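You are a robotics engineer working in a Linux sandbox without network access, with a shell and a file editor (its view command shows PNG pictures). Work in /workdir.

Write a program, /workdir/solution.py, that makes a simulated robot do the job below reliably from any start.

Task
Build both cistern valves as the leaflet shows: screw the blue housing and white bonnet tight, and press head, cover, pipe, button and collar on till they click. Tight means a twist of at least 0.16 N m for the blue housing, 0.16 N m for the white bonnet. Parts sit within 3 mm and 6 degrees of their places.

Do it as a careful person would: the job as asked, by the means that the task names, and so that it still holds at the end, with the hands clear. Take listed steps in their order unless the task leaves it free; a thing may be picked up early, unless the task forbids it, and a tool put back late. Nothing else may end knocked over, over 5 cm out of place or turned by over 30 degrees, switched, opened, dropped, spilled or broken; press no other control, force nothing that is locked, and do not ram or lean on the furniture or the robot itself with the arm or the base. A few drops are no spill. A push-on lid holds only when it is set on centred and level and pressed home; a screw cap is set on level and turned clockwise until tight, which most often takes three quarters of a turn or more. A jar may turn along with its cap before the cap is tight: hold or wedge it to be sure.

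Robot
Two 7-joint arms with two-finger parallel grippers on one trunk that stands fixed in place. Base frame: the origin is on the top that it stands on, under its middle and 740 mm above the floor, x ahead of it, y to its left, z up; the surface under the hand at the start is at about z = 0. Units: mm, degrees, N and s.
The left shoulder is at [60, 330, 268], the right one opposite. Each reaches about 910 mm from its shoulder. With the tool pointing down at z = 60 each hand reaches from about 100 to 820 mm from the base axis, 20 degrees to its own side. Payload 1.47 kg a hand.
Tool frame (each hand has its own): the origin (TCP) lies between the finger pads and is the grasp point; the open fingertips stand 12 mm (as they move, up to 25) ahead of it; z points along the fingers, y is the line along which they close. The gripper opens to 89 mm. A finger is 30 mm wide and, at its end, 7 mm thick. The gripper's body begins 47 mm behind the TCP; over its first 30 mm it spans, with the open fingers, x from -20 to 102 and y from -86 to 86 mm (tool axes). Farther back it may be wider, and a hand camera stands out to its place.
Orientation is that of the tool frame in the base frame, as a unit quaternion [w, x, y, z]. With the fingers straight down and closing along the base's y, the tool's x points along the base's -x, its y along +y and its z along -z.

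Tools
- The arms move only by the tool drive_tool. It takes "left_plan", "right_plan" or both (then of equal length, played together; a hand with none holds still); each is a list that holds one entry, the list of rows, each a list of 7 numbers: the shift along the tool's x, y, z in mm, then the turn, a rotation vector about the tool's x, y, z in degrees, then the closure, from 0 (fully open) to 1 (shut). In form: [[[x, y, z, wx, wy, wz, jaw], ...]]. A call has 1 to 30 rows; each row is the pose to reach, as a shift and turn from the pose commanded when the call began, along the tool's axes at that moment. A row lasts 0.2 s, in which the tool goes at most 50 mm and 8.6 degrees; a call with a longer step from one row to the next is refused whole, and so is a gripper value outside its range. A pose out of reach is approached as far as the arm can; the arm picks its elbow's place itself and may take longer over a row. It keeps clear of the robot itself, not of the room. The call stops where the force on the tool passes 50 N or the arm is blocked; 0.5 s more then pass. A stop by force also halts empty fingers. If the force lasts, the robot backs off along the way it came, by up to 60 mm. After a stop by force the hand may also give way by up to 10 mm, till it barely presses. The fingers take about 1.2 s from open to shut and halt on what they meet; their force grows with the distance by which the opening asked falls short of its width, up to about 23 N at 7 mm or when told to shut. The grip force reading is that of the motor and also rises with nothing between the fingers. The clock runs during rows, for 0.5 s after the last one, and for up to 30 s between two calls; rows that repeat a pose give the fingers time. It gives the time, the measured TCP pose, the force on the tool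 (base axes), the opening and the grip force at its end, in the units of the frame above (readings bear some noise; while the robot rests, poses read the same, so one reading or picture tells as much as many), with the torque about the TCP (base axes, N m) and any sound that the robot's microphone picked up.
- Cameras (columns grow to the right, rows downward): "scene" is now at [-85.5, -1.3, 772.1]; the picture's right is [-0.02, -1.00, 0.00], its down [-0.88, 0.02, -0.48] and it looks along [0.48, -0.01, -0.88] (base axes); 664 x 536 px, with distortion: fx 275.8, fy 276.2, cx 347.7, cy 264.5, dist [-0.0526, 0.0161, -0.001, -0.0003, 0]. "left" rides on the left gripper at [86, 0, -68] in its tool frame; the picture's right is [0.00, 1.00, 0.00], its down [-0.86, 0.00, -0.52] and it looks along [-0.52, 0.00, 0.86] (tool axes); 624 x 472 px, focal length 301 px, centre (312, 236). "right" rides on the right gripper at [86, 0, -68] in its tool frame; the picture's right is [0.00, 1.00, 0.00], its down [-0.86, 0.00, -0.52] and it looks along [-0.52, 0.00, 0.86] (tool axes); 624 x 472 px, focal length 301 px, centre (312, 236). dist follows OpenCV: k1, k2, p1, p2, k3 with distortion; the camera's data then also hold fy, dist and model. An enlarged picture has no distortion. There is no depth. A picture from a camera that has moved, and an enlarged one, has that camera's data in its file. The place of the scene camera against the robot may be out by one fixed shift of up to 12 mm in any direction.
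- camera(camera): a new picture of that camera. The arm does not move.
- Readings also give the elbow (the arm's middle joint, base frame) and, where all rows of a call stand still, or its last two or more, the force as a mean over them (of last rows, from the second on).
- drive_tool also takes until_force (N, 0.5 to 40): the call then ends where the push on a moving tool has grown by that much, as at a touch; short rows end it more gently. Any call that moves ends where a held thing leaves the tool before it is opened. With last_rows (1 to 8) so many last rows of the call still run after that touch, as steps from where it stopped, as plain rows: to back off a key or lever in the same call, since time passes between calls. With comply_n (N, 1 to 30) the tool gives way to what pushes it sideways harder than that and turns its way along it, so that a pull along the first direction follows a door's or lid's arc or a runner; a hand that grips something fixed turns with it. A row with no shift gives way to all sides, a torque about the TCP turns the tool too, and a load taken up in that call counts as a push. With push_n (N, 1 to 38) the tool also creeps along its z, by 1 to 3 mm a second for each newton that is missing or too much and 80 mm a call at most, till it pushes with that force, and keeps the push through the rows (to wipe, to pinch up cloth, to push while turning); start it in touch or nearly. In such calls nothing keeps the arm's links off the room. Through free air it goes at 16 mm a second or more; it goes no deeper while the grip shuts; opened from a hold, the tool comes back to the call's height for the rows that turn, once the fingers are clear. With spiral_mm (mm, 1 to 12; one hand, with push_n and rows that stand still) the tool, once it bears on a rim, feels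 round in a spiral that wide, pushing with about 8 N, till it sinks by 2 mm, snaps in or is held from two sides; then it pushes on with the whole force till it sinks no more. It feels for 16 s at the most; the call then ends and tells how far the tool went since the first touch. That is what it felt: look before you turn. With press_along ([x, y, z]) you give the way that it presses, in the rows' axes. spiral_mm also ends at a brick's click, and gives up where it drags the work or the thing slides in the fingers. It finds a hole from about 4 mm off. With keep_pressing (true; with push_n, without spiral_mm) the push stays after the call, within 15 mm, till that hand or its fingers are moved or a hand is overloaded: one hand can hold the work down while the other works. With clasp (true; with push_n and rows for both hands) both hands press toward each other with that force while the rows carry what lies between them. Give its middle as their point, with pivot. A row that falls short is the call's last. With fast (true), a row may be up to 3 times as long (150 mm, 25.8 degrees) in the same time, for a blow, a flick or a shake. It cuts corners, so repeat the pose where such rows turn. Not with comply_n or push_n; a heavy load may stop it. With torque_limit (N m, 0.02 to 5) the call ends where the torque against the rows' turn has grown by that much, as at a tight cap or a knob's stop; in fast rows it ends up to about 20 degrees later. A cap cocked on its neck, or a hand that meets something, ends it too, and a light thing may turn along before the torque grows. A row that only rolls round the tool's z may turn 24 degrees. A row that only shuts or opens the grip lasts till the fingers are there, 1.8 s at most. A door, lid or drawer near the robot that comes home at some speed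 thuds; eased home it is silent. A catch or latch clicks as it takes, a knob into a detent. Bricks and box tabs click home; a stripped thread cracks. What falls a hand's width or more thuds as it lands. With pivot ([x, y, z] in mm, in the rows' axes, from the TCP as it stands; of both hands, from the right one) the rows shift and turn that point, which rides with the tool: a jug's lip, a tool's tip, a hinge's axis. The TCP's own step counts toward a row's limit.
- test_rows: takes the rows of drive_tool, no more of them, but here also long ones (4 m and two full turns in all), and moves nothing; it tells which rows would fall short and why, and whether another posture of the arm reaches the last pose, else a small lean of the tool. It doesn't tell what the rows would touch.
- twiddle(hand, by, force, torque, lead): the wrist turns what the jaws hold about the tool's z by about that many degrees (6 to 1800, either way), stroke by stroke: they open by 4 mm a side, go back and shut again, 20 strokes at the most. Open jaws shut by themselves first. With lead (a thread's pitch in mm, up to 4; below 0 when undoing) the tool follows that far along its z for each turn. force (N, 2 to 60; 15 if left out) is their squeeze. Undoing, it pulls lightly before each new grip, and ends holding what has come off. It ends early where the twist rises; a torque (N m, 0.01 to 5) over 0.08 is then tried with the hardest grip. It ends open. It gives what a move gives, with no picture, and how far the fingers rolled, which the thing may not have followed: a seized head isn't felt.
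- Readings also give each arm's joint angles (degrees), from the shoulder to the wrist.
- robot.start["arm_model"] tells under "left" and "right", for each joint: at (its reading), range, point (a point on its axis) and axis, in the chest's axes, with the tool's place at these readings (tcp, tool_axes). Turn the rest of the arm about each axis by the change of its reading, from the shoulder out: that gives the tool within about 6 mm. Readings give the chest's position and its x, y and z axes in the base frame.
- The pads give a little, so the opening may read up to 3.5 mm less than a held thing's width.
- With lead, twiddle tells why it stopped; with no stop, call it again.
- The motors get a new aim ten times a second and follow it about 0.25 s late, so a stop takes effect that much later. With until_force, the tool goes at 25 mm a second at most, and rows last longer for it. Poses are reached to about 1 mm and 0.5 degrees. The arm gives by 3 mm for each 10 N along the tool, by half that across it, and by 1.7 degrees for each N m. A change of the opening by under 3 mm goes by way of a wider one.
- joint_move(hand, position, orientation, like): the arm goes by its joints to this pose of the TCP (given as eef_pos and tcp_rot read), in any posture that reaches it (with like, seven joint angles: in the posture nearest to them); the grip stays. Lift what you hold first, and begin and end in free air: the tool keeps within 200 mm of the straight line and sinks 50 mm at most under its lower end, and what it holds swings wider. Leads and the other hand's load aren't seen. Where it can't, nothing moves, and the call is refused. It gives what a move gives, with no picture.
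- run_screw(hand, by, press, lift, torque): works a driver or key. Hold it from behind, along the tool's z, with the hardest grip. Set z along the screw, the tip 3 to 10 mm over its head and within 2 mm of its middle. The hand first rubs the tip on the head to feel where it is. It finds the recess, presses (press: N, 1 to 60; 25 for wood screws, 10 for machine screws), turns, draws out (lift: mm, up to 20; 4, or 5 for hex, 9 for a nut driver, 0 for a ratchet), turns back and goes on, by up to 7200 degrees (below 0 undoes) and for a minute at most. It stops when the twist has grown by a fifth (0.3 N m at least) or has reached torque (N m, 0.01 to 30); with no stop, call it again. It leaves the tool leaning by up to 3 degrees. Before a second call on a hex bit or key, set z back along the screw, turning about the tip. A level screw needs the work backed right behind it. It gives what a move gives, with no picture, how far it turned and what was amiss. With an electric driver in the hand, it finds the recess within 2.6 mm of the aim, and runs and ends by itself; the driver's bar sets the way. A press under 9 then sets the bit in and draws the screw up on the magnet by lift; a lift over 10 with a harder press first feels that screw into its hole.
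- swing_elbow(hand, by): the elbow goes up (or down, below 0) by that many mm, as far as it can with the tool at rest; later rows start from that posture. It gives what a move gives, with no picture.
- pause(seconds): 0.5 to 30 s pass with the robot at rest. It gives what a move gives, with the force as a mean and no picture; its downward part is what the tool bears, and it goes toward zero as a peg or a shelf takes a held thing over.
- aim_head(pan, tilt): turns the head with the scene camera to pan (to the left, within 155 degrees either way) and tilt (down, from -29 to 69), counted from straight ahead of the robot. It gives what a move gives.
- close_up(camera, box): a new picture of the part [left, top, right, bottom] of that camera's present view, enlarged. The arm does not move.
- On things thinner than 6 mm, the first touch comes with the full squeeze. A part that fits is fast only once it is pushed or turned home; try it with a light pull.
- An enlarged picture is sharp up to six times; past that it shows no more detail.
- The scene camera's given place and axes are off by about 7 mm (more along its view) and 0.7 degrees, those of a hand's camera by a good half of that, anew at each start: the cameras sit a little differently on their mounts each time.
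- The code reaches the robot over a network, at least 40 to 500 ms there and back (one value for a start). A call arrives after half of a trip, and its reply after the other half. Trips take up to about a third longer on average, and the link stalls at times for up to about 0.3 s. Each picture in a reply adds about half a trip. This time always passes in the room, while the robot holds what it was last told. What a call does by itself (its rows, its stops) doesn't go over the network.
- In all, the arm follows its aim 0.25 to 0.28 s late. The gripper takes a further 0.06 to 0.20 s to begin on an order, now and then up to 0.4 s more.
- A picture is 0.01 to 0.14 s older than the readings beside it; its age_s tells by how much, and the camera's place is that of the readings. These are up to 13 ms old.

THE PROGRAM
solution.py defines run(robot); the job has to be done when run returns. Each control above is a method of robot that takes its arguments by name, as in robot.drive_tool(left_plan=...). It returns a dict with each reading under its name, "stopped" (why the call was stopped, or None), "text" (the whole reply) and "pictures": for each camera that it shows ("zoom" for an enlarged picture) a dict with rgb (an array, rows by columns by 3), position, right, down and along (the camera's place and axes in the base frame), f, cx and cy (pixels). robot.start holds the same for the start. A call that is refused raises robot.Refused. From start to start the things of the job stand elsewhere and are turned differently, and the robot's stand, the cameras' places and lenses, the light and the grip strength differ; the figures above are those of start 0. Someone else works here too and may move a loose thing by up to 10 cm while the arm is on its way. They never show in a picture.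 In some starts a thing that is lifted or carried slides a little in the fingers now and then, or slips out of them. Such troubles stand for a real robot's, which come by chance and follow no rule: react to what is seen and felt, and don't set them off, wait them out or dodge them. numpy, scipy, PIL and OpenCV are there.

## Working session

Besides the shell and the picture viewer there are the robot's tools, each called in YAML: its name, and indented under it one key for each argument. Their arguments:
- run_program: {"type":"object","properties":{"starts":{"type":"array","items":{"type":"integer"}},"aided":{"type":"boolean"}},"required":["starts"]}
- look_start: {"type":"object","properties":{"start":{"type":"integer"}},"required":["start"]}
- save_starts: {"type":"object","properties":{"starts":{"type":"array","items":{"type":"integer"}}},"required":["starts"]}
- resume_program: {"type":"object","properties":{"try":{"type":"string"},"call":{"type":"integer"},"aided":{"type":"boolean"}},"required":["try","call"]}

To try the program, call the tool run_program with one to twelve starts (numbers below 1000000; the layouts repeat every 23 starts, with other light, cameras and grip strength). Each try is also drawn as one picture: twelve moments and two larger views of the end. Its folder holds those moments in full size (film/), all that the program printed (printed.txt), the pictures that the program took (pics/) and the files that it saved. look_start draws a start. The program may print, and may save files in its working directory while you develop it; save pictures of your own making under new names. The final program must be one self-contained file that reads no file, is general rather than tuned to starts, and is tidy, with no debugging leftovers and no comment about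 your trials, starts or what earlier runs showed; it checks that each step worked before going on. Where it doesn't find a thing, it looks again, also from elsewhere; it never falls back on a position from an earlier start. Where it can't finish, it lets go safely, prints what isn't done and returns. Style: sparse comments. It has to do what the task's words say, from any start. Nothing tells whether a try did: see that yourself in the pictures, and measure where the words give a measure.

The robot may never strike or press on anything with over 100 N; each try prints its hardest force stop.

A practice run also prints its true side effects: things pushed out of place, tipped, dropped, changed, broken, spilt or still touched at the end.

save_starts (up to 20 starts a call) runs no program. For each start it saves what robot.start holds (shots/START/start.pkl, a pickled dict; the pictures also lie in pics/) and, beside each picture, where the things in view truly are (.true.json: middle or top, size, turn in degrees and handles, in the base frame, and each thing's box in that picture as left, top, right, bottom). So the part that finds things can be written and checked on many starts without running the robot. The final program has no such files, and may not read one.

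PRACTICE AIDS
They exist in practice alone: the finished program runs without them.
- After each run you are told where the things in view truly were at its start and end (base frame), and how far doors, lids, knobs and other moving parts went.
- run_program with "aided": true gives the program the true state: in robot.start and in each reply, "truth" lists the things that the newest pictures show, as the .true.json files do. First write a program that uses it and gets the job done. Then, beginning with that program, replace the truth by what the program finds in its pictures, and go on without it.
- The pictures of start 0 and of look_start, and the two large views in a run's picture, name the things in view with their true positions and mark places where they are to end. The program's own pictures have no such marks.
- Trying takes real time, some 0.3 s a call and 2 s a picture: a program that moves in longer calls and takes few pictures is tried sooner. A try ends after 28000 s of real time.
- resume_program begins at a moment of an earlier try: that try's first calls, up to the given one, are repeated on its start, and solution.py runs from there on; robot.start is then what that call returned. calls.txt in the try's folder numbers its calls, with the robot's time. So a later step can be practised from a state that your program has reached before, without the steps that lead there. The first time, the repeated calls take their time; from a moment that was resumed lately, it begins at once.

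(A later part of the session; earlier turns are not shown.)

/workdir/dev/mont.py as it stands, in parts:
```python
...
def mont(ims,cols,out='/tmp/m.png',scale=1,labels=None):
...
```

```bash
cd /workdir && cat dev/geo.py && cat dev/ba.py && cat dev/fx2.py && cat dev/mont.py
```

```text
import numpy as np, cv2, pickle
from scipy.spatial.transform import Rotation as Rot
from scipy.ndimage import map_coordinates
Z=np.array([0,0,1.])
class View:
    def __init__(s,pic,fix=np.zeros(7)):
        s.pic=pic; s.rgb=pic['rgb']; s.set(fix); s._g=None
    def set(s,fix):
        pic=s.pic
        R=np.array([pic['right'],pic['down'],pic['along']]); u,_,vt=np.linalg.svd(R); R=u@vt
        s.o=pic['position']+fix[:3]@R
        s.R=Rot.from_rotvec(fix[3:6],degrees=True).as_matrix()@R
        s.f=pic['f']*(1+fix[6]/100); s.c=np.array([pic['cx'],pic['cy']])-0.5
    def proj(s,P):
        q=(P-s.o)@s.R.T
        return s.c+s.f*q[...,:2]/q[...,2:]
    def scale(s,P): return s.f/((P-s.o)@s.R[2])
    def grad(s):
        if s._g is None:
            a=cv2.GaussianBlur(np.sqrt(s.rgb.astype(np.float32)+8),(0,0),0.9)
            s._g=(cv2.Sobel(a,-1,1,0)/8,cv2.Sobel(a,-1,0,1)/8)
        return s._g
def hidden(P,o,cyls,eps=0.4):
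    h=np.zeros(len(P),bool); d=o-P
    for (x,y,r,z0,z1) in cyls:
        q=P[:,:2]-[x,y]; 
        t0=np.maximum((z0+eps-P[:,2])/d[:,2],0); t1=(z1-eps-P[:,2])/d[:,2]
        t=np.clip(-(q*d[:,:2]).sum(1)/(d[:,:2]**2).sum(1),t0,t1)
        h|=(t1>t0)&(np.linalg.norm(q+t[:,None]*d[:,:2],axis=1)<r-eps)
    return h
from geo import *
from scipy.optimize import least_squares
import sys
sys.path.insert(0,'.')
from mont import mont
L=pickle.load(open('../runs/005_start0/log.pkl','rb'))
# stacks: z0, [(r,ztop)...], bore
M={'black flush seal':(0,[(21.5,9)],6),'white piston':(0,[(21,6),(11.5,87)],5.5),'yellow float':(0,[(21.5,30)],12.5),'teal float':(0,[(27,45)],14),
'red diaphragm':(0,[(12.5,9)],6.5),'brass strainer':(0,[(6,34)],0),'blue housing':(0,[(28.5,20),(27,118)],24.5),'grey valve head':(0,[(23.5,10),(28.5,20),(15,30)],5),
'chrome push button':(0,[(15,18)],0),'button collar':(0,[(21,34),(26,42)],16.5),'white bonnet':(0,[(21,36),(12,46)],0),'green cover':(0,[(19,18)],0),
'purple refill pipe':(0,[(13.5,12),(9,60)],6),'button spring':(0,[(8,22)],0),'orange push rod':(25,[(4,112)],0)}
XY={t['name']:t['centre'][:2] for l in L if l['truth'] for t in l['truth']}
def feats(name,m,xy,o,others):
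    z0,st,bore=m; F=[]
    az=np.arctan2(*(o[:2]-xy)[::-1]); D=np.linalg.norm(o[:2]-xy)
    zs=[z0]+[z for r,z in st]
    for i,(r,z) in enumerate(st):
        n=int(np.clip(r*3,20,60))
        for a in np.arange(n)*2*np.pi/n:
            F.append((i,i+1,1,a,0)); 
            if i==0 and z0==0 or i>0 and r>st[i-1][0]: F.append((i,i+1,0,a,0))
        if D>r:
          for sg in(-1,1):
            k=max(2,int((z-zs[i])/2.5))
            for u in (np.arange(k)+.5)/k: F.append((i,i+1,u,az+sg*np.arccos(r/D),1))
    if bore:
        for a in np.arange(30)*2*np.pi/30: F.append((len(st),len(st),1,a,0))
    F=np.array(F); P,T=pts(F,vec(m,xy))
    cy=[(*xy,r,zs[i],z) for i,(r,z) in enumerate(st)]+others
    return F[~hidden(P,o,cy)]
def vec(m,xy): return np.array([*xy,*[r for r,z in m[1]],m[2],m[0],*[z for r,z in m[1]]],float)
def unvec(v):
    n=(len(v)-4)//2
    return (v[3+n],list(zip(v[2:2+n],v[4+n:])),v[2+n]),v[:2]
def pts(F,v):
    n=(len(v)-4)//2; r=v[2:3+n][F[:,0].astype(int)]; zs=v[3+n:]; k=F[:,1].astype(int)
    z=zs[k-1]*(1-F[:,2])+zs[k]*F[:,2]; c,s=np.cos(F[:,3]),np.sin(F[:,3])
    P=np.stack([v[0]+r*c,v[1]+r*s,z],1)
    T=np.where(F[:,4:5]>0,Z,np.stack([-s,c,0*c],1))
    return P,T
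def normals(V,P,T):
    u=V.proj(P); t=V.proj(P+0.1*T)-u; t/=np.linalg.norm(t,axis=1,keepdims=True)+1e-9
    return u,np.stack([-t[:,1],t[:,0]],1)
def strength(V,u,n):
    gx,gy=V.grad(); u=u.astype(np.float32)
    a=cv2.remap(gx,u[...,0],u[...,1],cv2.INTER_LINEAR); b=cv2.remap(gy,u[...,0],u[...,1],cv2.INTER_LINEAR)
    n=n[:,None,None,:]
    return np.linalg.norm(a*n[...,0]+b*n[...,1],axis=-1)-np.linalg.norm(a*n[...,1]-b*n[...,0],axis=-1)
def coarse(V,u,n,rad):
    g=np.arange(-rad,rad+1,1.5); S=np.stack(np.meshgrid(g,g),-1).reshape(-1,2)
    sc=np.tanh(strength(V,u[::2,None]+S,n[::2])/0.4).mean(0); k=sc.argmax()
    return S[k],sc[k]
def search(V,u,n,rad):
    g=np.arange(-rad,rad+.01,.25); s=strength(V,u[:,None]+g[:,None]*n[:,None],n)
    k=(s*np.exp(-.5*(g/rad)**2)).argmax(1); i=np.arange(len(u)); ok=(k>0)&(k<len(g)-1)&(s[i,k]>0.12)
    return u+g[k][:,None]*n,ok
if __name__=='__main__':
    names=list(M); V={n:vec(M[n],XY[n]) for n in names}; cam={'left':np.zeros(7),'right':np.zeros(7)}
    obs=[(l,View(l['pic']),l['tag'].rsplit(' ',1)[0]) for l in L if l['tag'].rsplit(' ',1)[0] in M]
    for it in range(5):
        data=[]
        for l,v,n in obs:
            v.set(cam[l['hand']]); m,xy=unvec(V[n])
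            F=feats(n,m,xy,v.o,[]); P,T=pts(F,V[n]); u,nn=normals(v,P,T); sc=v.scale(P).mean()
            sh,q=coarse(v,u,nn,int(sc*(8 if it==0 else 2)))
            l['q']=q;l['sh']=sh/sc
            if q<0.35: continue
            w,ok=search(v,u+sh,nn,sc*(1.5 if it<3 else .8))
            data.append((l,v,n,F[ok],w[ok],nn[ok],sc))
        def unpack(x):
            c={'left':x[:7],'right':x[7:14]}; k=14; W={}
            for n in names: W[n]=x[k:k+len(V[n])]; k+=len(V[n])
            return c,W
        x0=np.concatenate([cam['left'],cam['right']]+[V[n] for n in names])
        xi=np.concatenate([np.zeros(14)]+[vec(M[n],XY[n]) for n in names])
        wt=np.concatenate([np.full(14,.01)]+[np.r_[.01,.01,np.full((len(V[n])-4)//2+1,.1 if it else 30),30,np.full((len(V[n])-4)//2,.1 if it else 30)] for n in names])
        # gauss-newton with block jacobians
        x=x0.copy(); off=dict(zip(names,14+np.r_[0,np.cumsum([len(V[n]) for n in names])]))
        for gn in range(6):
            H=np.diag(wt**2); g=wt**2*(x-xi); allr=[]
            for l,v,n,F,w,nn,sc in data:
                idx=np.r_[np.arange(7)+(7 if l['hand']=='right' else 0),off[n]+np.arange(len(V[n]))]
                def f(y):
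                    v.set(y[:7]); return ((v.proj(pts(F,y[7:])[0])-w)*nn).sum(1)/sc
                y=x[idx]; r=f(y); J=np.stack([(f(y+1e-3*e)-r)/1e-3 for e in np.eye(len(y))],1)
                ww=1/(1+(r/(3 if it==0 and gn<3 else .3))**2); H[np.ix_(idx,idx)]+=J.T@(J*ww[:,None]); g[idx]+=J.T@(r*ww); allr.append(r)
            x-=np.linalg.solve(H,g)
        cam,V=unpack(x); r=np.concatenate(allr)
        print(it,len(data),len(obs),'med',np.median(abs(r)),{k:c.round(3) for k,c in cam.items()})
    for n in names: print(n,XY[n],V[n].round(2))
    import collections
    S=collections.defaultdict(list)
    for l,v,n in obs:
        if l['q']>.4: S[l['tag'].split()[-1]].append(l['sh'])
    for k,s in S.items(): print(k,len(s),np.median(s,0).round(2))
    pickle.dump((cam,V),open('ba.pkl','wb'))
from ba import *
cam,Vp=pickle.load(open('ba.pkl','rb'))
L4=[l for l in pickle.load(open('../runs/004_start0/log.pkl','rb')) if l['tag'].startswith('fixz')]
obs=[View(l['pic'],cam[l['hand']]) for l in L4+[l for l in L if l['tag'].split()[0] in('fill','flush','nip','fix')]]
W={'fill':vec((30,[(17,60),(13,144)],7),[294.7,-94.5]),'flush':vec((30,[(23,44),(4.5,95)],0),[294.7,10.3]),'nip':vec((30,[(5,44)],0),[294.7,-149.5])}
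for n in W:
  for it in range(3):
    data=[]
    for v in obs:
        m,xy=unvec(W[n]); F=feats(n,m,xy,v.o,[]); P,T=pts(F,W[n]); u,nn=normals(v,P,T); sc=v.scale(P).mean()
        w,ok=search(v,u,nn,sc*(1.5 if it<1 else .8)); 
        if ok.sum()>10: data.append((v,F[ok],w[ok],nn[ok],sc))
    f=lambda y: np.concatenate([((v.proj(pts(F,y)[0])-w)*nn).sum(1)/sc for v,F,w,nn,sc in data]+[(y-W[n])*.1])
    W[n]=least_squares(f,W[n],loss='cauchy',f_scale=.3).x
  print(n,W[n].round(2),np.median(abs(f(W[n]))))
x=np.array([245.5,343.5,-174,74.5,30])
def pl(x):
    t=np.linspace(.03,.97,30)[:,None]; C=np.array([[x[0],x[2],x[4]],[x[1],x[2],x[4]],[x[1],x[3],x[4]],[x[0],x[3],x[4]]]); D=np.roll(C,-1,0)-C
    return np.concatenate([C[i]+t*D[i] for i in range(4)]),np.repeat(D/np.linalg.norm(D,axis=1,keepdims=True),30,0)
for it in range(3):
    data=[]
    for v in obs:
        P,T=pl(x); u,nn=normals(v,P,T); sc=v.scale(P).mean(); w,ok=search(v,u,nn,sc*1.5); data.append((v,ok,w[ok],nn[ok],sc))
    f=lambda y: np.concatenate([((v.proj(pl(y)[0][ok])-w)*nn).sum(1)/sc for v,ok,w,nn,sc in data])
    x=least_squares(f,x,loss='cauchy',f_scale=.3).x
print(x,np.median(abs(f(x))))
ims=[]
for v in obs[:6]:
    im=cv2.resize(v.rgb,None,fx=2,fy=2)
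    for n in W:
        m,xy=unvec(W[n]); F=feats(n,m,xy,v.o,[]); 
        for u in v.proj(pts(F,W[n])[0]): cv2.circle(im,tuple(((u+.5)*2).astype(int)),1,(255,0,0),-1)
    for u in v.proj(pl(x)[0]): cv2.circle(im,tuple(((u+.5)*2).astype(int)),1,(255,0,0),-1)
    ims.append(im)
mont([ims[2],ims[3]],2,scale=.8)
import sys,pickle,numpy as np,cv2
def mont(ims,cols,out='/tmp/m.png',scale=1,labels=None):
    h=max(i.shape[0] for i in ims); w=max(i.shape[1] for i in ims)
    rows=(len(ims)+cols-1)//cols
    M=np.zeros((rows*h,cols*w,3),np.uint8)
    for k,i in enumerate(ims):
        i=np.ascontiguousarray(i).copy()
        if labels: cv2.putText(i,str(labels[k]),(4,16),0,0.55,(255,0,255),1)
        M[k//cols*h:k//cols*h+i.shape[0],k%cols*w:k%cols*w+i.shape[1]]=i
    if scale!=1: M=cv2.resize(M,None,fx=scale,fy=scale,interpolation=cv2.INTER_AREA if scale<1 else cv2.INTER_CUBIC)
    cv2.imwrite(out,M[...,::-1])
if __name__=='__main__':
    L=pickle.load(open(sys.argv[1],'rb'))
    pat=sys.argv[2] if len(sys.argv)>2 else ''
    import re
    L=[l for l in L if 'pic' in l and re.search(pat,l['tag'])]
    mont([l['pic']['rgb'] for l in L],int(sys.argv[3]) if len(sys.argv)>3 else 3,labels=[l['tag'] for l in L],scale=float(sys.argv[4]) if len(sys.argv)>4 else 1)
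```

View /workdir/start0/pics/000_scene.png

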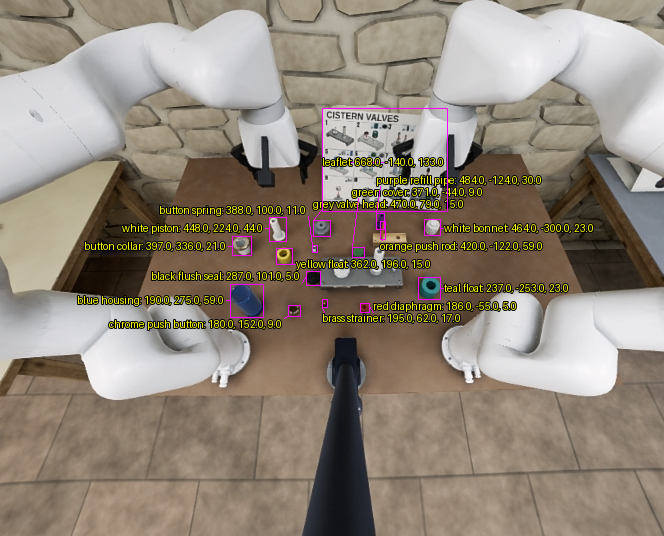

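View /workdir/pics/leaflet.png

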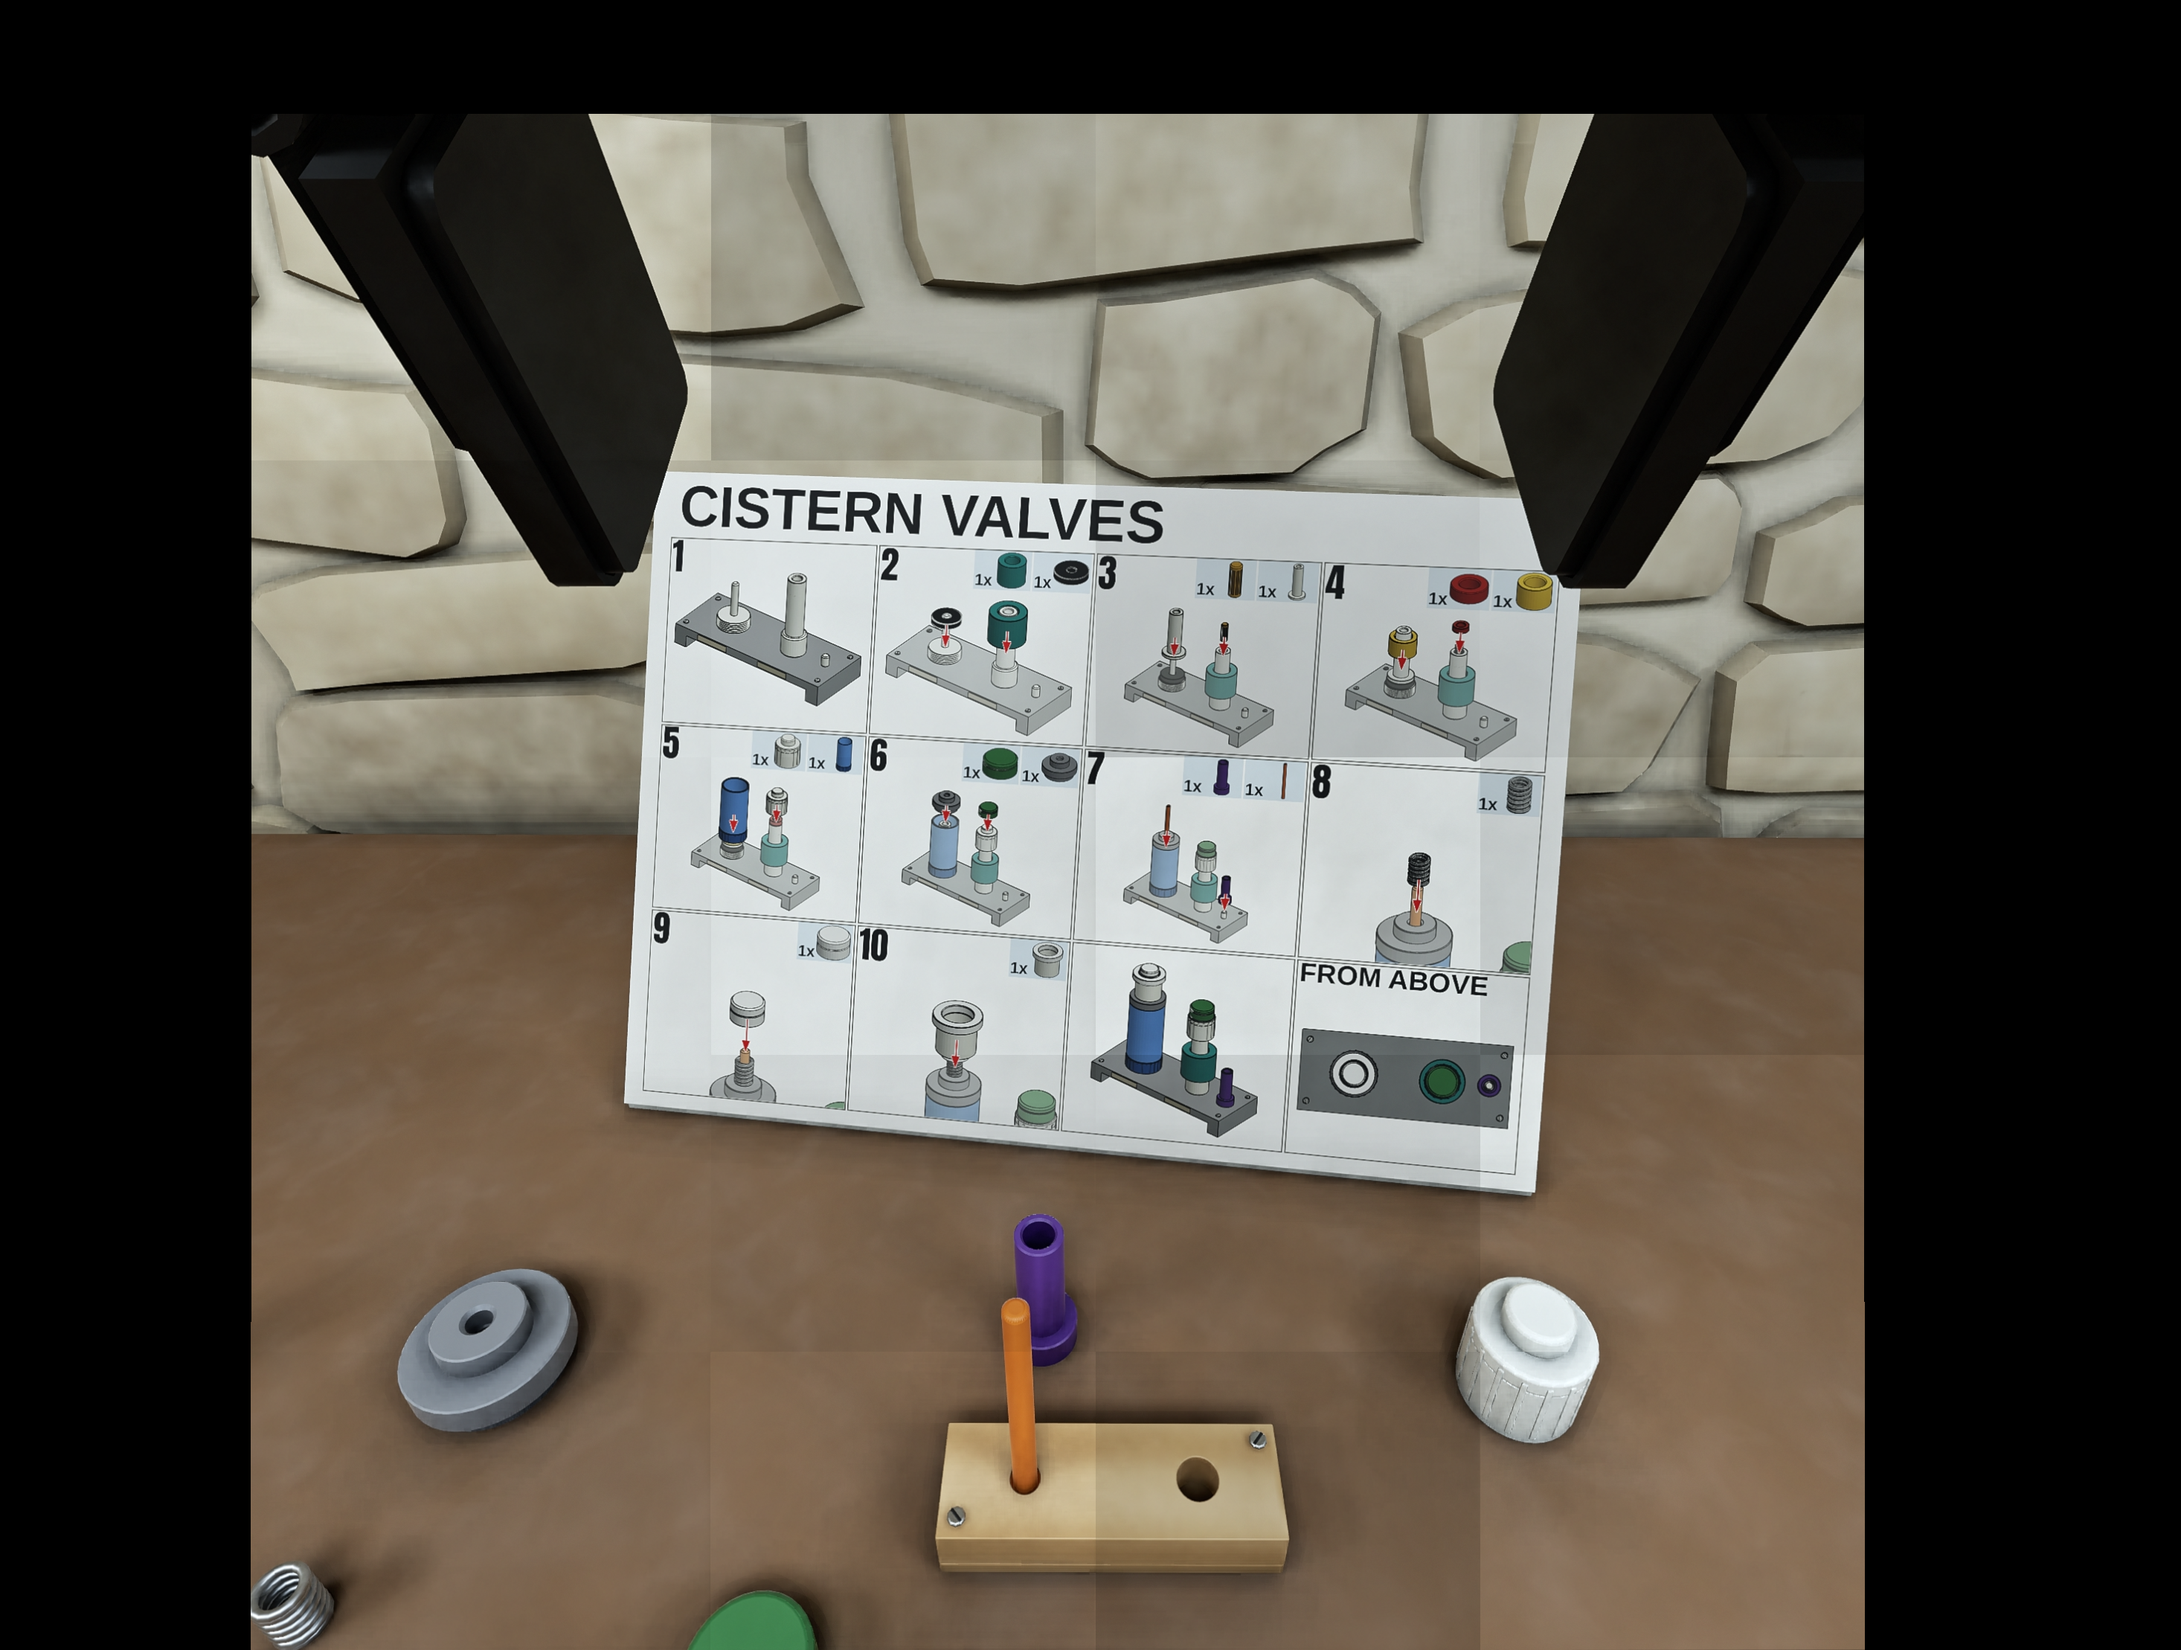

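```bash
cd /workdir && python3 -c "
import pickle,sys,numpy as np
sys.path.insert(0,'dev')
from mont import mont
ims=[]
for s in (1,5,9):
    r=pickle.load(open(f'shots/{s}/start.pkl','rb'))
    for c in ('scene','left','right'): ims.append(r['pictures'][c]['rgb'])
    print({k:(v if k!='rgb' else v.shape) for k,v in r['pictures']['scene'].items()})
mont(ims,3,scale=0.9)
"; cat runs/013_start0/printed.txt | cut -c1-420 | head -90
```

```text
{'position': array([-98.3,  37.1, 770. ]), 'right': array([ 0.5157, -0.8568,  0.    ]), 'down': array([-0.7646, -0.4602, -0.4511]), 'along': array([ 0.3865,  0.2327, -0.8924]), 'f': 293.9, 'cx': 347.7, 'cy': 264.5, 'fy': 294.3, 'dist': array([-0.0526,  0.0161, -0.001 , -0.0003,  0.    ]), 'model': 'radial', 'age_s': 0.113, 'rgb': (536, 664, 3)}
{'position': array([-89.5,  17.6, 770.4]), 'right': array([ 0.2412, -0.9705,  0.    ]), 'down': array([-0.8632, -0.2145, -0.4569]), 'along': array([ 0.4434,  0.1102, -0.8895]), 'f': 284.1, 'cx': 347.7, 'cy': 264.5, 'fy': 284.5, 'dist': array([-0.0526,  0.0161, -0.001 , -0.0003,  0.    ]), 'model': 'radial', 'age_s': 0.048, 'rgb': (536, 664, 3)}
{'position': array([-90.7,  22.7, 770.8]), 'right': array([ 0.3104, -0.9506,  0.    ]), 'down': array([-0.8437, -0.2755, -0.4606]), 'along': array([ 0.4379,  0.143 , -0.8876]), 'f': 308.2, 'cx': 347.7, 'cy': 264.5, 'fy': 308.6, 'dist': array([-0.0526,  0.0161, -0.001 , -0.0003,  0.    ]), 'model': 'radial', 'age_s': 0.041, 'rgb': (536, 664, 3)}
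bonnet right clear 67.9 58.0 yaw -81 -40
MOVED
bonnet right clear 22.8 58.0 yaw -74 -40
  gripped: t199.1 p[471.1, -249.8, 34.6] F[-0.7, -0.7, 0.8] T[0.01, 0.0, 0.01] w41.5 g22.1 []
   foot [295.1 -92.7 164.2]
   truth [295.0, -94.0, 187.0] 1 [164.0, 210.0] -173.0
  spiral: t207.8 p[294.7, -94.7, 176.5] F[-1.0, 0.2, 0.7] T[-0.02, -0.01, 0.05] w41.5 g22.6 ['the right tool went since the first touch: [-0.3, -1.0, -10.0]', 'stopped in row 1 (right hand): it sank and bears again, or is held from two sides; the commanded pose is now the measured one']
   foot [294.8 -94.7 141.9]
   truth [295.0, -95.0, 165.0] 0 [142.0, 188.0] -174.0
  twiddle: t250.5 p[295.2, -95.3, 170.8] F[-0.5, -0.9, 0.7] T[-0.01, 0.04, 0.01] w61.3 g0.0 ['fingers rolled: 720.0', 'strokes: 5']
   foot [295.3 -95.8 136.2]
   truth [295.0, -95.0, 159.0] 0 [136.0, 182.0] -175.0
  twiddle: t288.7 p[296.1, -94.6, 167.9] F[-0.2, -0.2, -0.3] T[0.0, 0.01, 0.01] w61.6 g0.2 ['fingers rolled: 344.0', 'strokes: 5', 'stopped: the twist at the wrist rose to the torque asked for']
   foot [296.4 -95.  133.3]
   truth [295.0, -95.0, 156.0] 0 [133.0, 179.0] -174.0
   truth [295.0, -95.0, 156.0] 0 [133.0, 179.0] -174.0
housing left clear 104.3 16.4 yaw 62 61
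  gripped: t301.7 p[194.5, 272.4, 103.2] F[0.3, 0.0, -0.5] T[0.0, -0.02, -0.01] w55.8 g22.9 []
   foot [294.9  10.  147. ]
   truth [295.0, 10.0, 206.0] 0 [147.0, 265.0] 37.0
  spiral: t320.4 p[292.2, 5.1, 170.6] F[-0.6, -0.1, -0.1] T[0.03, 0.03, -0.01] w55.8 g22.5 []
   foot [294.8   9.6  67.4]
   truth [295.0, 10.0, 126.0] 0 [67.0, 185.0] 37.0
   truth [295.0, 10.0, 98.0] 0 [39.0, 157.0] 38.0
  twiddle: t374.6 p[295.3, 10.4, 136.4] F[0.4, 0.2, -0.5] T[0.04, 0.0, -0.02] w69.9 g0.0 ['fingers rolled: 720.0', 'strokes: 5']
   foot [295.8  11.4  32.6]
   truth [295.0, 10.0, 92.0] 0 [33.0, 151.0] 39.0
  twiddle: t410.6 p[295.0, 9.2, 135.1] F[-0.4, 0.5, -0.4] T[0.02, -0.01, -0.01] w69.9 g0.1 ['fingers rolled: 345.0', 'strokes: 4', 'stopped: the twist at the wrist rose to the torque asked for']
   foot [296.2  10.9  31.3]
   truth [295.0, 10.0, 89.0] 0 [30.0, 148.0] 46.0
   truth [295.0, 10.0, 89.0] 0 [30.0, 148.0] 46.0
cover right clear 8.6 47.4 yaw -2 -40
  gripped: t426.9 p[369.9, -44.9, 27.4] F[-0.2, -0.6, 0.3] T[0.0, -0.05, -0.01] w38.0 g23.7 []
   foot [294.  -94.1 177.2]
   truth [294.0, -94.0, 186.0] 0 [177.0, 195.0] 139.0
  spiral: t433.7 p[293.9, -94.2, 196.3] F[0.3, -0.2, 1.0] T[-0.01, -0.04, -0.03] w38.0 g22.9 ['the right tool went since the first touch: [-0.1, -0.6, -0.8]', 'heard: snap', 'stopped in row 1 (right hand): it sank and bears again, or is held from two sides; the commanded pose is now the measured one']
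   foot [294.7 -94.8 168.9]
   truth [295.0, -95.0, 178.0] 0 [169.0, 187.0] 139.0
  push16: t435.4 p[294.1, -94.1, 195.4] F[-4.9, -5.3, 15.5] T[-0.16, 0.11, 0.0] w38.0 g22.9 []
   foot [294.9 -94.7 168. ]
  push24: t437.1 p[294.0, -94.0, 192.9] F[-8.4, -8.5, 23.0] T[-0.28, 0.22, 0.04] w38.0 g22.5 []
   foot [294.8 -94.7 165.5]
  push32: t438.7 p[294.1, -94.0, 192.7] F[-11.0, -11.2, 31.1] T[-0.39, 0.26, 0.02] w38.0 g22.6 []
   foot [294.9 -94.7 165.3]
   truth [295.0, -95.0, 178.0] 0 [169.0, 187.0] 139.0
head left clear 29.5 35.6 yaw 53 31
  gripped: t454.8 p[470.2, 78.8, 32.8] F[-0.6, 0.0, 2.6] T[0.01, -0.01, 0.02] w56.1 g22.3 []
   foot [295.4   9.8 152. ]
   truth [296.0, 10.0, 167.0] 0 [152.0, 182.0] -67.0
  spiral: t461.3 p[295.4, 10.1, 172.7] F[0.9, -0.8, -0.1] T[0.07, 0.03, 0.06] w56.2 g22.0 ['the left tool went since the first touch: [-0.7, 0.2, -1.0]', 'heard: snap', 'stopped in row 1 (left hand): it sank and bears again, or is held from two sides; the commanded pose is now the measured one']
   foot [294.9  10.  139.9]
   truth [295.0, 10.0, 155.0] 0 [140.0, 170.0] -69.0
  push16: t463.1 p[295.6, 10.2, 170.0] F[-5.3, 7.4, 15.5] T[0.23, 0.14, 0.2] w56.2 g22.4 []
   foot [295.1  10.  137.2]
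  push24: t464.7 p[296.1, 10.3, 159.4] F[-3.3, 7.3, 14.9] T[0.21, 0.12, 0.18] w55.6 g21.8 []
   foot [295.6  10.1 126.6]
  push32: t466.3 p[296.0, 10.5, 140.0] F[-6.0, 6.9, 17.1] T[0.22, 0.11, 0.19] w55.3 g21.7 []
   foot [295.5  10.4 107.2]
   truth [295.0, 10.0, 155.0] 0 [140.0, 170.0] -70.0
pipe right clear 18.0 13.3 yaw -109 -267
  gripped: t482.3 p[485.6, -118.1, 59.4] F[0.2, -1.1, 1.8] T[-0.02, 0.02, -0.02] w17.4 g22.7 []
   foot [ 295.2 -151.1   49.8]
   truth [295.0, -151.0, 80.0] 0 [50.0, 110.0] -127.0
  spiral: t493.9 p[295.3, -156.4, 89.2] F[1.3, 0.4, 0.3] T[0.02, -0.02, 0.01] w17.4 g22.9 ['the right tool went since the first touch: [-0.2, 0.3, -0.8]', 'heard: snap', 'stopped in row 1 (right hand): it sank and bears again, or is held from two sides; the commanded pose is now the measured one']
   foot [ 295.1 -149.6   29.9]
   truth [295.0, -150.0, 60.0] 0 [30.0, 90.0] -127.0
  push16: t495.7 p[295.4, -156.4, 89.1] F[-7.5, -3.1, 15.0] T[0.05, 0.19, 0.06] w17.4 g22.5 []
   foot [ 295.1 -149.4   29.8]
  push24: t497.3 p[295.3, -155.8, 81.8] F[-8.0, -2.4, 15.3] T[0.08, 0.08, 0.09] w17.4 g23.2 []
   foot [ 295.  -148.8   22.5]
  push32: t498.9 p[295.1, -155.4, 69.1] F[-15.2, -1.6, 32.6] T[0.1, 0.31, 0.11] w17.4 g23.0 []
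   foot [ 294.7 -148.4    9.8]
   truth [295.0, -150.0, 60.0] 0 [30.0, 90.0] -130.0
rod right clear 45.9 62.0 yaw -55 -30
  gripped: t514.3 p[420.3, -122.5, 115.0] F[1.1, -0.2, 0.0] T[0.03, 0.01, -0.04] w8.1 g22.7 []
   foot [295.5  10.4 175. ]
   truth [296.0, 10.0, 228.0] 0 [175.0, 281.0] -64.0
  spiral: t531.2 p[295.9, 10.3, 205.1] F[-0.1, -0.4, 2.5] T[0.01, 0.01, -0.02] w8.1 g22.7 []
   foot [294.9  11.   96.1]
   truth [296.0, 10.0, 149.0] 0 [96.0, 202.0] -64.0
   truth [296.0, 10.0, 149.0] 0 [96.0, 202.0] -64.0
spring left clear 15.0 58.5 yaw 70 31
  gripped: t545.0 p[387.5, 100.4, 30.4] F[0.1, 0.6, 0.1] T[0.02, 0.0, 0.02] w15.7 g23.3 []
   foot [294.2  11.1 206.9]
   truth [294.0, 11.0, 218.0] 1 [207.0, 229.0] -3.0
  spiral: t568.6 p[292.7, 9.0, 200.6] F[2.8, -0.9, 6.0] T[-0.01, -0.06, 0.0] w15.7 g23.0 ['the left tool went since the first touch: [-2.2, -1.1, -0.2]']
   foot [292.9   8.9 170.2]
   truth [293.0, 9.0, 181.0] 0 [170.0, 192.0] -3.0
   truth [293.0, 9.0, 181.0] 0 [170.0, 192.0] -3.0
button left clear 44.2 56.2 yaw 29 31
```

View /tmp/m.png

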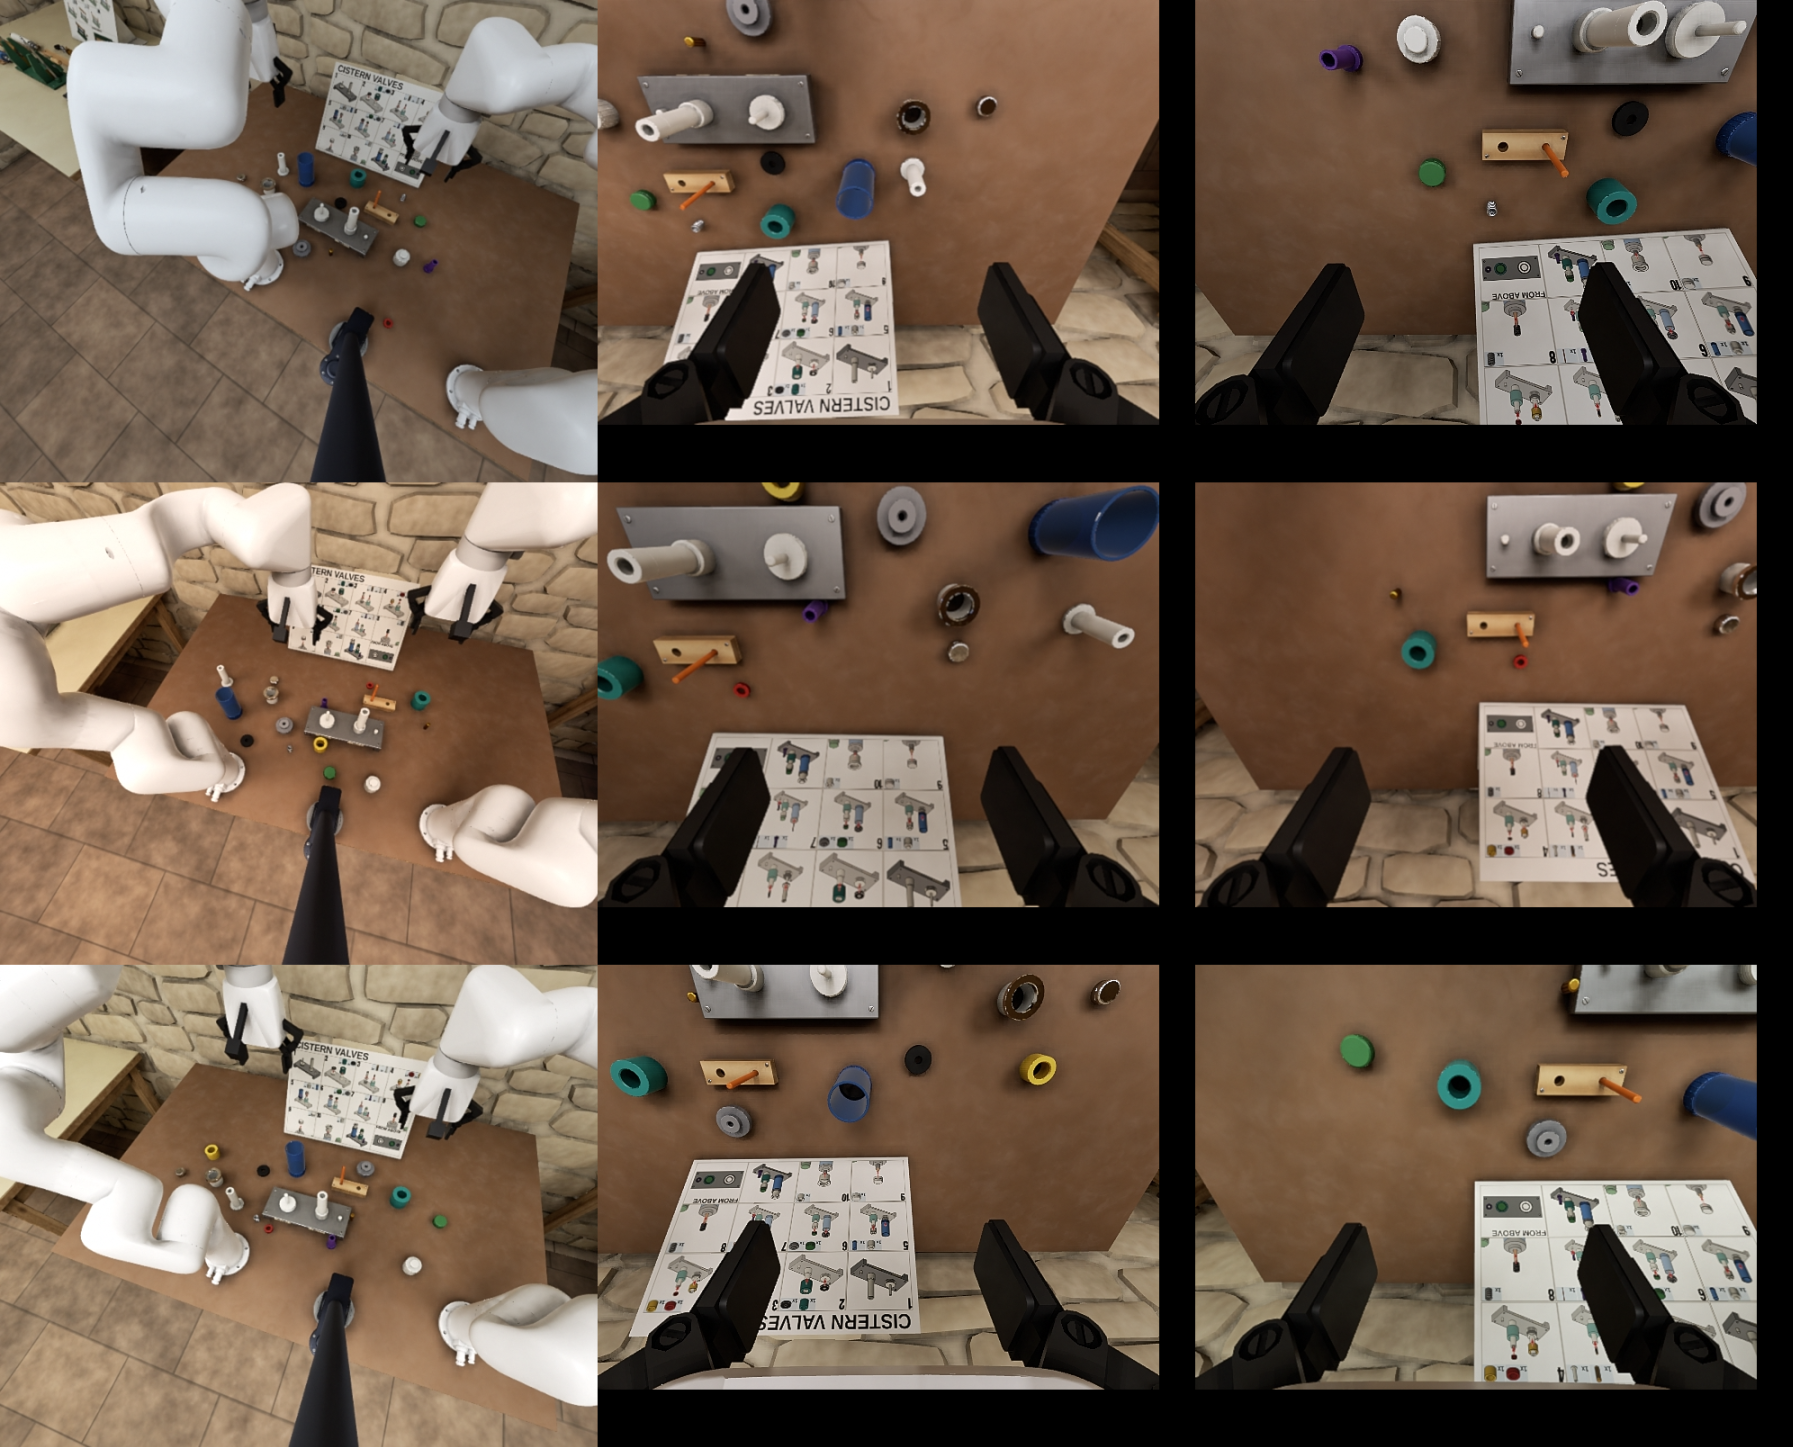

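```bash
cd /workdir && python3 -c "
import pickle,numpy as np
T=pickle.load(open('dev/truth.pkl','rb'))
print(type(T), list(T[0].items())[0] if isinstance(T[0],dict) else T[0][0])
for s in range(20):
    t=T[s]
    g=lambda n: t[n]['centre'] if n in t else None
    r=g('orange push rod'); f=np.array(r[:2])-[125,-72]
    P={'flush':f+[0,60],'fill':f+[0,-45],'nip':f+[0,-100]}
    print(s,len(t),f,{k:(int(np.linalg.norm(p-[60,330])),int(np.linalg.norm(p-[60,-330]))) for k,p in P.items()},g('leaflet'),t['leaflet'].get('yaw') if 'leaflet' in t else '')
r=pickle.load(open('shots/0/start.pkl','rb'))
import pprint; pprint.pprint(r['arm_model'],width=160); print([k for k in r])
"; tail -30 runs/013_start0/printed.txt | cut -c1-400; ls runs/013_start0; df -h /workdir | tail -1
```

```text
<class 'dict'> ('black flush seal', {'name': 'black flush seal', 'centre': [287.0, 101.0, 5.0], 'size': [43.0, 43.0, 9.0], 'yaw': -165.0, 'tilt': 0, 'foot_top_z': [0.0, 9.0], 'box': [524, 63, 558, 101]})
0 16 [295. -50.] {'flush': (397, 413), 'fill': (485, 332), 'nip': (534, 296)} [668.0, -140.0, 133.0] -97.0
1 15 [295. 200.] {'flush': (245, 635), 'fill': (293, 538), 'nip': (328, 490)} [675.0, 247.0, 133.0] -86.0
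2 16 [295.   0.] {'flush': (357, 455), 'fill': (442, 369), 'nip': (490, 328)} [654.0, -55.0, 133.0] -87.0
3 15 [195. 100.] {'flush': (217, 508), 'fill': (306, 407), 'nip': (356, 356)} [570.0, 52.0, 133.0] -92.0
4 16 [295.   0.] {'flush': (357, 455), 'fill': (442, 369), 'nip': (490, 328)} [692.0, -55.0, 133.0] -102.0
5 16 [295.   0.] {'flush': (357, 455), 'fill': (442, 369), 'nip': (490, 328)} [685.0, 73.0, 133.0] -91.0
6 15 [ 295. -100.] {'flush': (438, 373), 'fill': (529, 299), 'nip': (579, 268)} None 
7 16 [295. -50.] {'flush': (397, 413), 'fill': (485, 332), 'nip': (534, 296)} [697.0, -48.0, 133.0] -95.0
8 16 [ 245. -150.] {'flush': (458, 303), 'fill': (556, 229), 'nip': (608, 201)} [629.0, -98.0, 133.0] -92.0
9 16 [245. 150.] {'flush': (220, 570), 'fill': (291, 472), 'nip': (335, 422)} [629.0, 123.0, 133.0] -89.0
10 15 [ 295. -100.] {'flush': (438, 373), 'fill': (529, 299), 'nip': (579, 268)} None 
11 16 [295. -50.] {'flush': (397, 413), 'fill': (485, 332), 'nip': (534, 296)} [647.0, -81.0, 133.0] -79.0
12 15 [295.  50.] {'flush': (321, 498), 'fill': (401, 409), 'nip': (446, 365)} None 
13 16 [295. 200.] {'flush': (245, 635), 'fill': (293, 538), 'nip': (328, 490)} [651.0, 126.0, 133.0] -82.0
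14 16 [245. -50.] {'flush': (369, 387), 'fill': (463, 299), 'nip': (514, 258)} [612.0, 62.0, 133.0] -106.0
15 15 [245. 150.] {'flush': (220, 570), 'fill': (291, 472), 'nip': (335, 422)} [605.0, 71.0, 133.0] -108.0
16 16 [ 295. -100.] {'flush': (438, 373), 'fill': (529, 299), 'nip': (579, 268)} [668.0, 23.0, 133.0] -92.0
17 16 [295.   0.] {'flush': (357, 455), 'fill': (442, 369), 'nip': (490, 328)} [682.0, -80.0, 133.0] -77.0
18 16 [295.   0.] {'flush': (357, 455), 'fill': (442, 369), 'nip': (490, 328)} [683.0, 48.0, 133.0] -87.0
19 15 [ 295. -100.] {'flush': (438, 373), 'fill': (529, 299), 'nip': (579, 268)} [664.0, -120.0, 133.0] -84.0
{'left': {'at': [52.81, -22.94, -16.09, 118.45, -6.25, 83.73, -141.37],
          'axis': [[0.0, 0.0, -1.0],
                   [0.7966, 0.6045, 0.0],
                   [0.2356, -0.3106, -0.9209],
                   [0.6112, 0.7841, -0.108],
                   [-0.7766, 0.6205, 0.1094],
                   [0.6242, 0.7812, 0.0002],
                   [-0.0001, -0.0003, 1.0]],
          'point': [[60.0, 330.0, 0.0],
                    [60.0, 330.0, 0.0],
                    [-9.0, 421.0, 269.9],
                    [30.6, 392.8, 289.5],
                    [308.4, 181.6, 328.6],
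                    [308.4, 181.6, 328.6],
                    [367.8, 134.2, 231.6]],
          'range': [[-175.0, 175.0], [-116.0, 118.0], [-175.0, 175.0], [-3.0, 181.0], [-175.0, 175.0], [-95.0, 178.0], [-175.0, 175.0]],
          'slides': [False, False, False, False, False, False, False],
          'tcp': [367.8, 134.2, 81.8],
          'tool_axes': [[-1.0, 0.0, -0.0001], [0.0, 1.0, 0.0003], [0.0001, 0.0003, -1.0]]},
 'right': {'at': [62.29, -33.67, -24.32, 121.71, -13.21, 89.57, -138.21],
           'axis': [[0.0, 0.0, 1.0],
                    [-0.8853, 0.4649, 0.0],
                    [-0.2578, -0.4909, 0.8322],
                    [-0.6474, 0.7271, 0.2283],
                    [0.7456, 0.6663, -0.0076],
                    [-0.6663, 0.7456, -0.0002],
                    [0.0001, -0.0002, -1.0]],
           'point': [[60.0, -330.0, 0.0],
                     [60.0, -330.0, 0.0],
                     [-15.5, -473.8, 243.9],
                     [22.1, -448.6, 270.4],
                     [289.7, -233.2, 343.3],
                     [289.7, -233.2, 343.3],
                     [346.4, -182.6, 246.3]],
           'range': [[-175.0, 175.0], [-116.0, 118.0], [-175.0, 175.0], [-3.0, 181.0], [-175.0, 175.0], [-95.0, 178.0], [-175.0, 175.0]],
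           'slides': [False, False, False, False, False, False, False],
           'tcp': [346.4, -182.6, 96.5],
           'tool_axes': [[-1.0, 0.0001, -0.0001], [0.0001, 1.0, -0.0002], [0.0001, -0.0002, -1.0]]}}
['stopped', 'text', 'time_s', 'left_eef_pos', 'left_tcp_rot', 'left_contact_force', 'left_torque', 'left_gripper_width', 'left_grip_force', 'left_joint angles', 'left_elbow', 'right_eef_pos', 'right_tcp_rot', 'right_contact_force', 'right_torque', 'right_gripper_width', 'right_grip_force', 'right_joint angles', 'right_elbow', 'chest position', 'chest axes', 'head pan, tilt', 'pictures', 'arm_model']
   truth [293.0, 9.0, 181.0] 0 [170.0, 192.0] -3.0
   truth [293.0, 9.0, 181.0] 0 [170.0, 192.0] -3.0
button left clear 44.2 56.2 yaw 29 31
  gripped: t578.1 p[180.5, 152.3, 26.5] F[-1.3, 0.0, 1.0] T[-0.01, 0.01, 0.0] w28.9 g22.5 []
   foot [294.3  10.4 205.6]
   truth [294.0, 10.0, 215.0] 1 [205.0, 224.0] 109.0
  spiral: t589.8 p[297.8, 9.9, 219.2] F[-3.2, 1.2, 1.5] T[0.04, 0.14, 0.01] w28.9 g22.8 ['the left tool went since the first touch: [1.9, 0.5, -0.7]', 'heard: snap', 'stopped in row 1 (left hand): it sank and bears again, or is held from two sides; the commanded pose is now the measured one']
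   foot [297.1   9.8 192.7]
   truth [297.0, 10.0, 202.0] 1 [192.0, 211.0] 109.0
  push16: t591.5 p[298.1, 8.8, 218.7] F[-6.7, 6.1, 16.1] T[0.3, 0.28, 0.02] w28.9 g23.3 []
   foot [297.4   8.7 192.2]
  push24: t593.1 p[298.7, 9.1, 215.6] F[-6.9, 6.3, 18.7] T[0.3, 0.22, -0.01] w29.3 g22.6 []
   foot [298.1   9.  189.1]
  push32: t594.7 p[299.1, 9.3, 200.7] F[-5.3, 7.5, 20.3] T[0.23, 0.18, 0.0] w28.9 g23.2 []
   foot [298.6   9.1 174.2]
   truth [295.0, 10.0, 202.0] 1 [192.0, 211.0] 108.0
collar left clear 99 45.6 yaw 86 31
  gripped: t606.1 p[396.8, 336.2, 46.3] F[-0.6, 0.1, 0.1] T[-0.02, 0.05, -0.01] w51.7 g22.5 []
   foot [295.1  10.5 214.1]
   truth [296.0, 11.0, 235.0] 1 [214.0, 256.0] 102.0
  spiral: t616.0 p[295.1, 10.0, 206.4] F[0.9, 0.2, 0.8] T[-0.03, -0.06, 0.01] w50.6 g21.4 ['the left tool went since the first touch: [-0.8, -0.1, -0.8]', 'heard: snap', 'stopped in row 1 (left hand): it sank and bears again, or is held from two sides; the commanded pose is now the measured one']
   foot [294.9   9.8 160.1]
   truth [295.0, 10.0, 181.0] 0 [160.0, 202.0] 102.0
  push16: t617.7 p[295.3, 9.7, 202.3] F[-3.1, 6.9, 13.4] T[0.13, 0.05, -0.13] w50.4 g20.9 []
   foot [295.2   9.4 156. ]
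  push24: t619.3 p[295.6, 9.9, 192.2] F[-5.6, 9.3, 18.7] T[0.09, 0.06, -0.1] w49.8 g19.6 []
   foot [295.6   9.5 145.9]
  push32: t621.0 p[295.4, 10.0, 182.7] F[-8.1, 14.7, 33.4] T[0.33, 0.21, -0.09] w50.4 g20.8 []
   foot [295.3   9.7 136.4]
   truth [295.0, 10.0, 181.0] 0 [160.0, 202.0] 106.0
calls.txt
film
film.png
log.pkl
pics
printed.txt
solution.py
/dev/vda        252G  2.1G   80G   3% /
```

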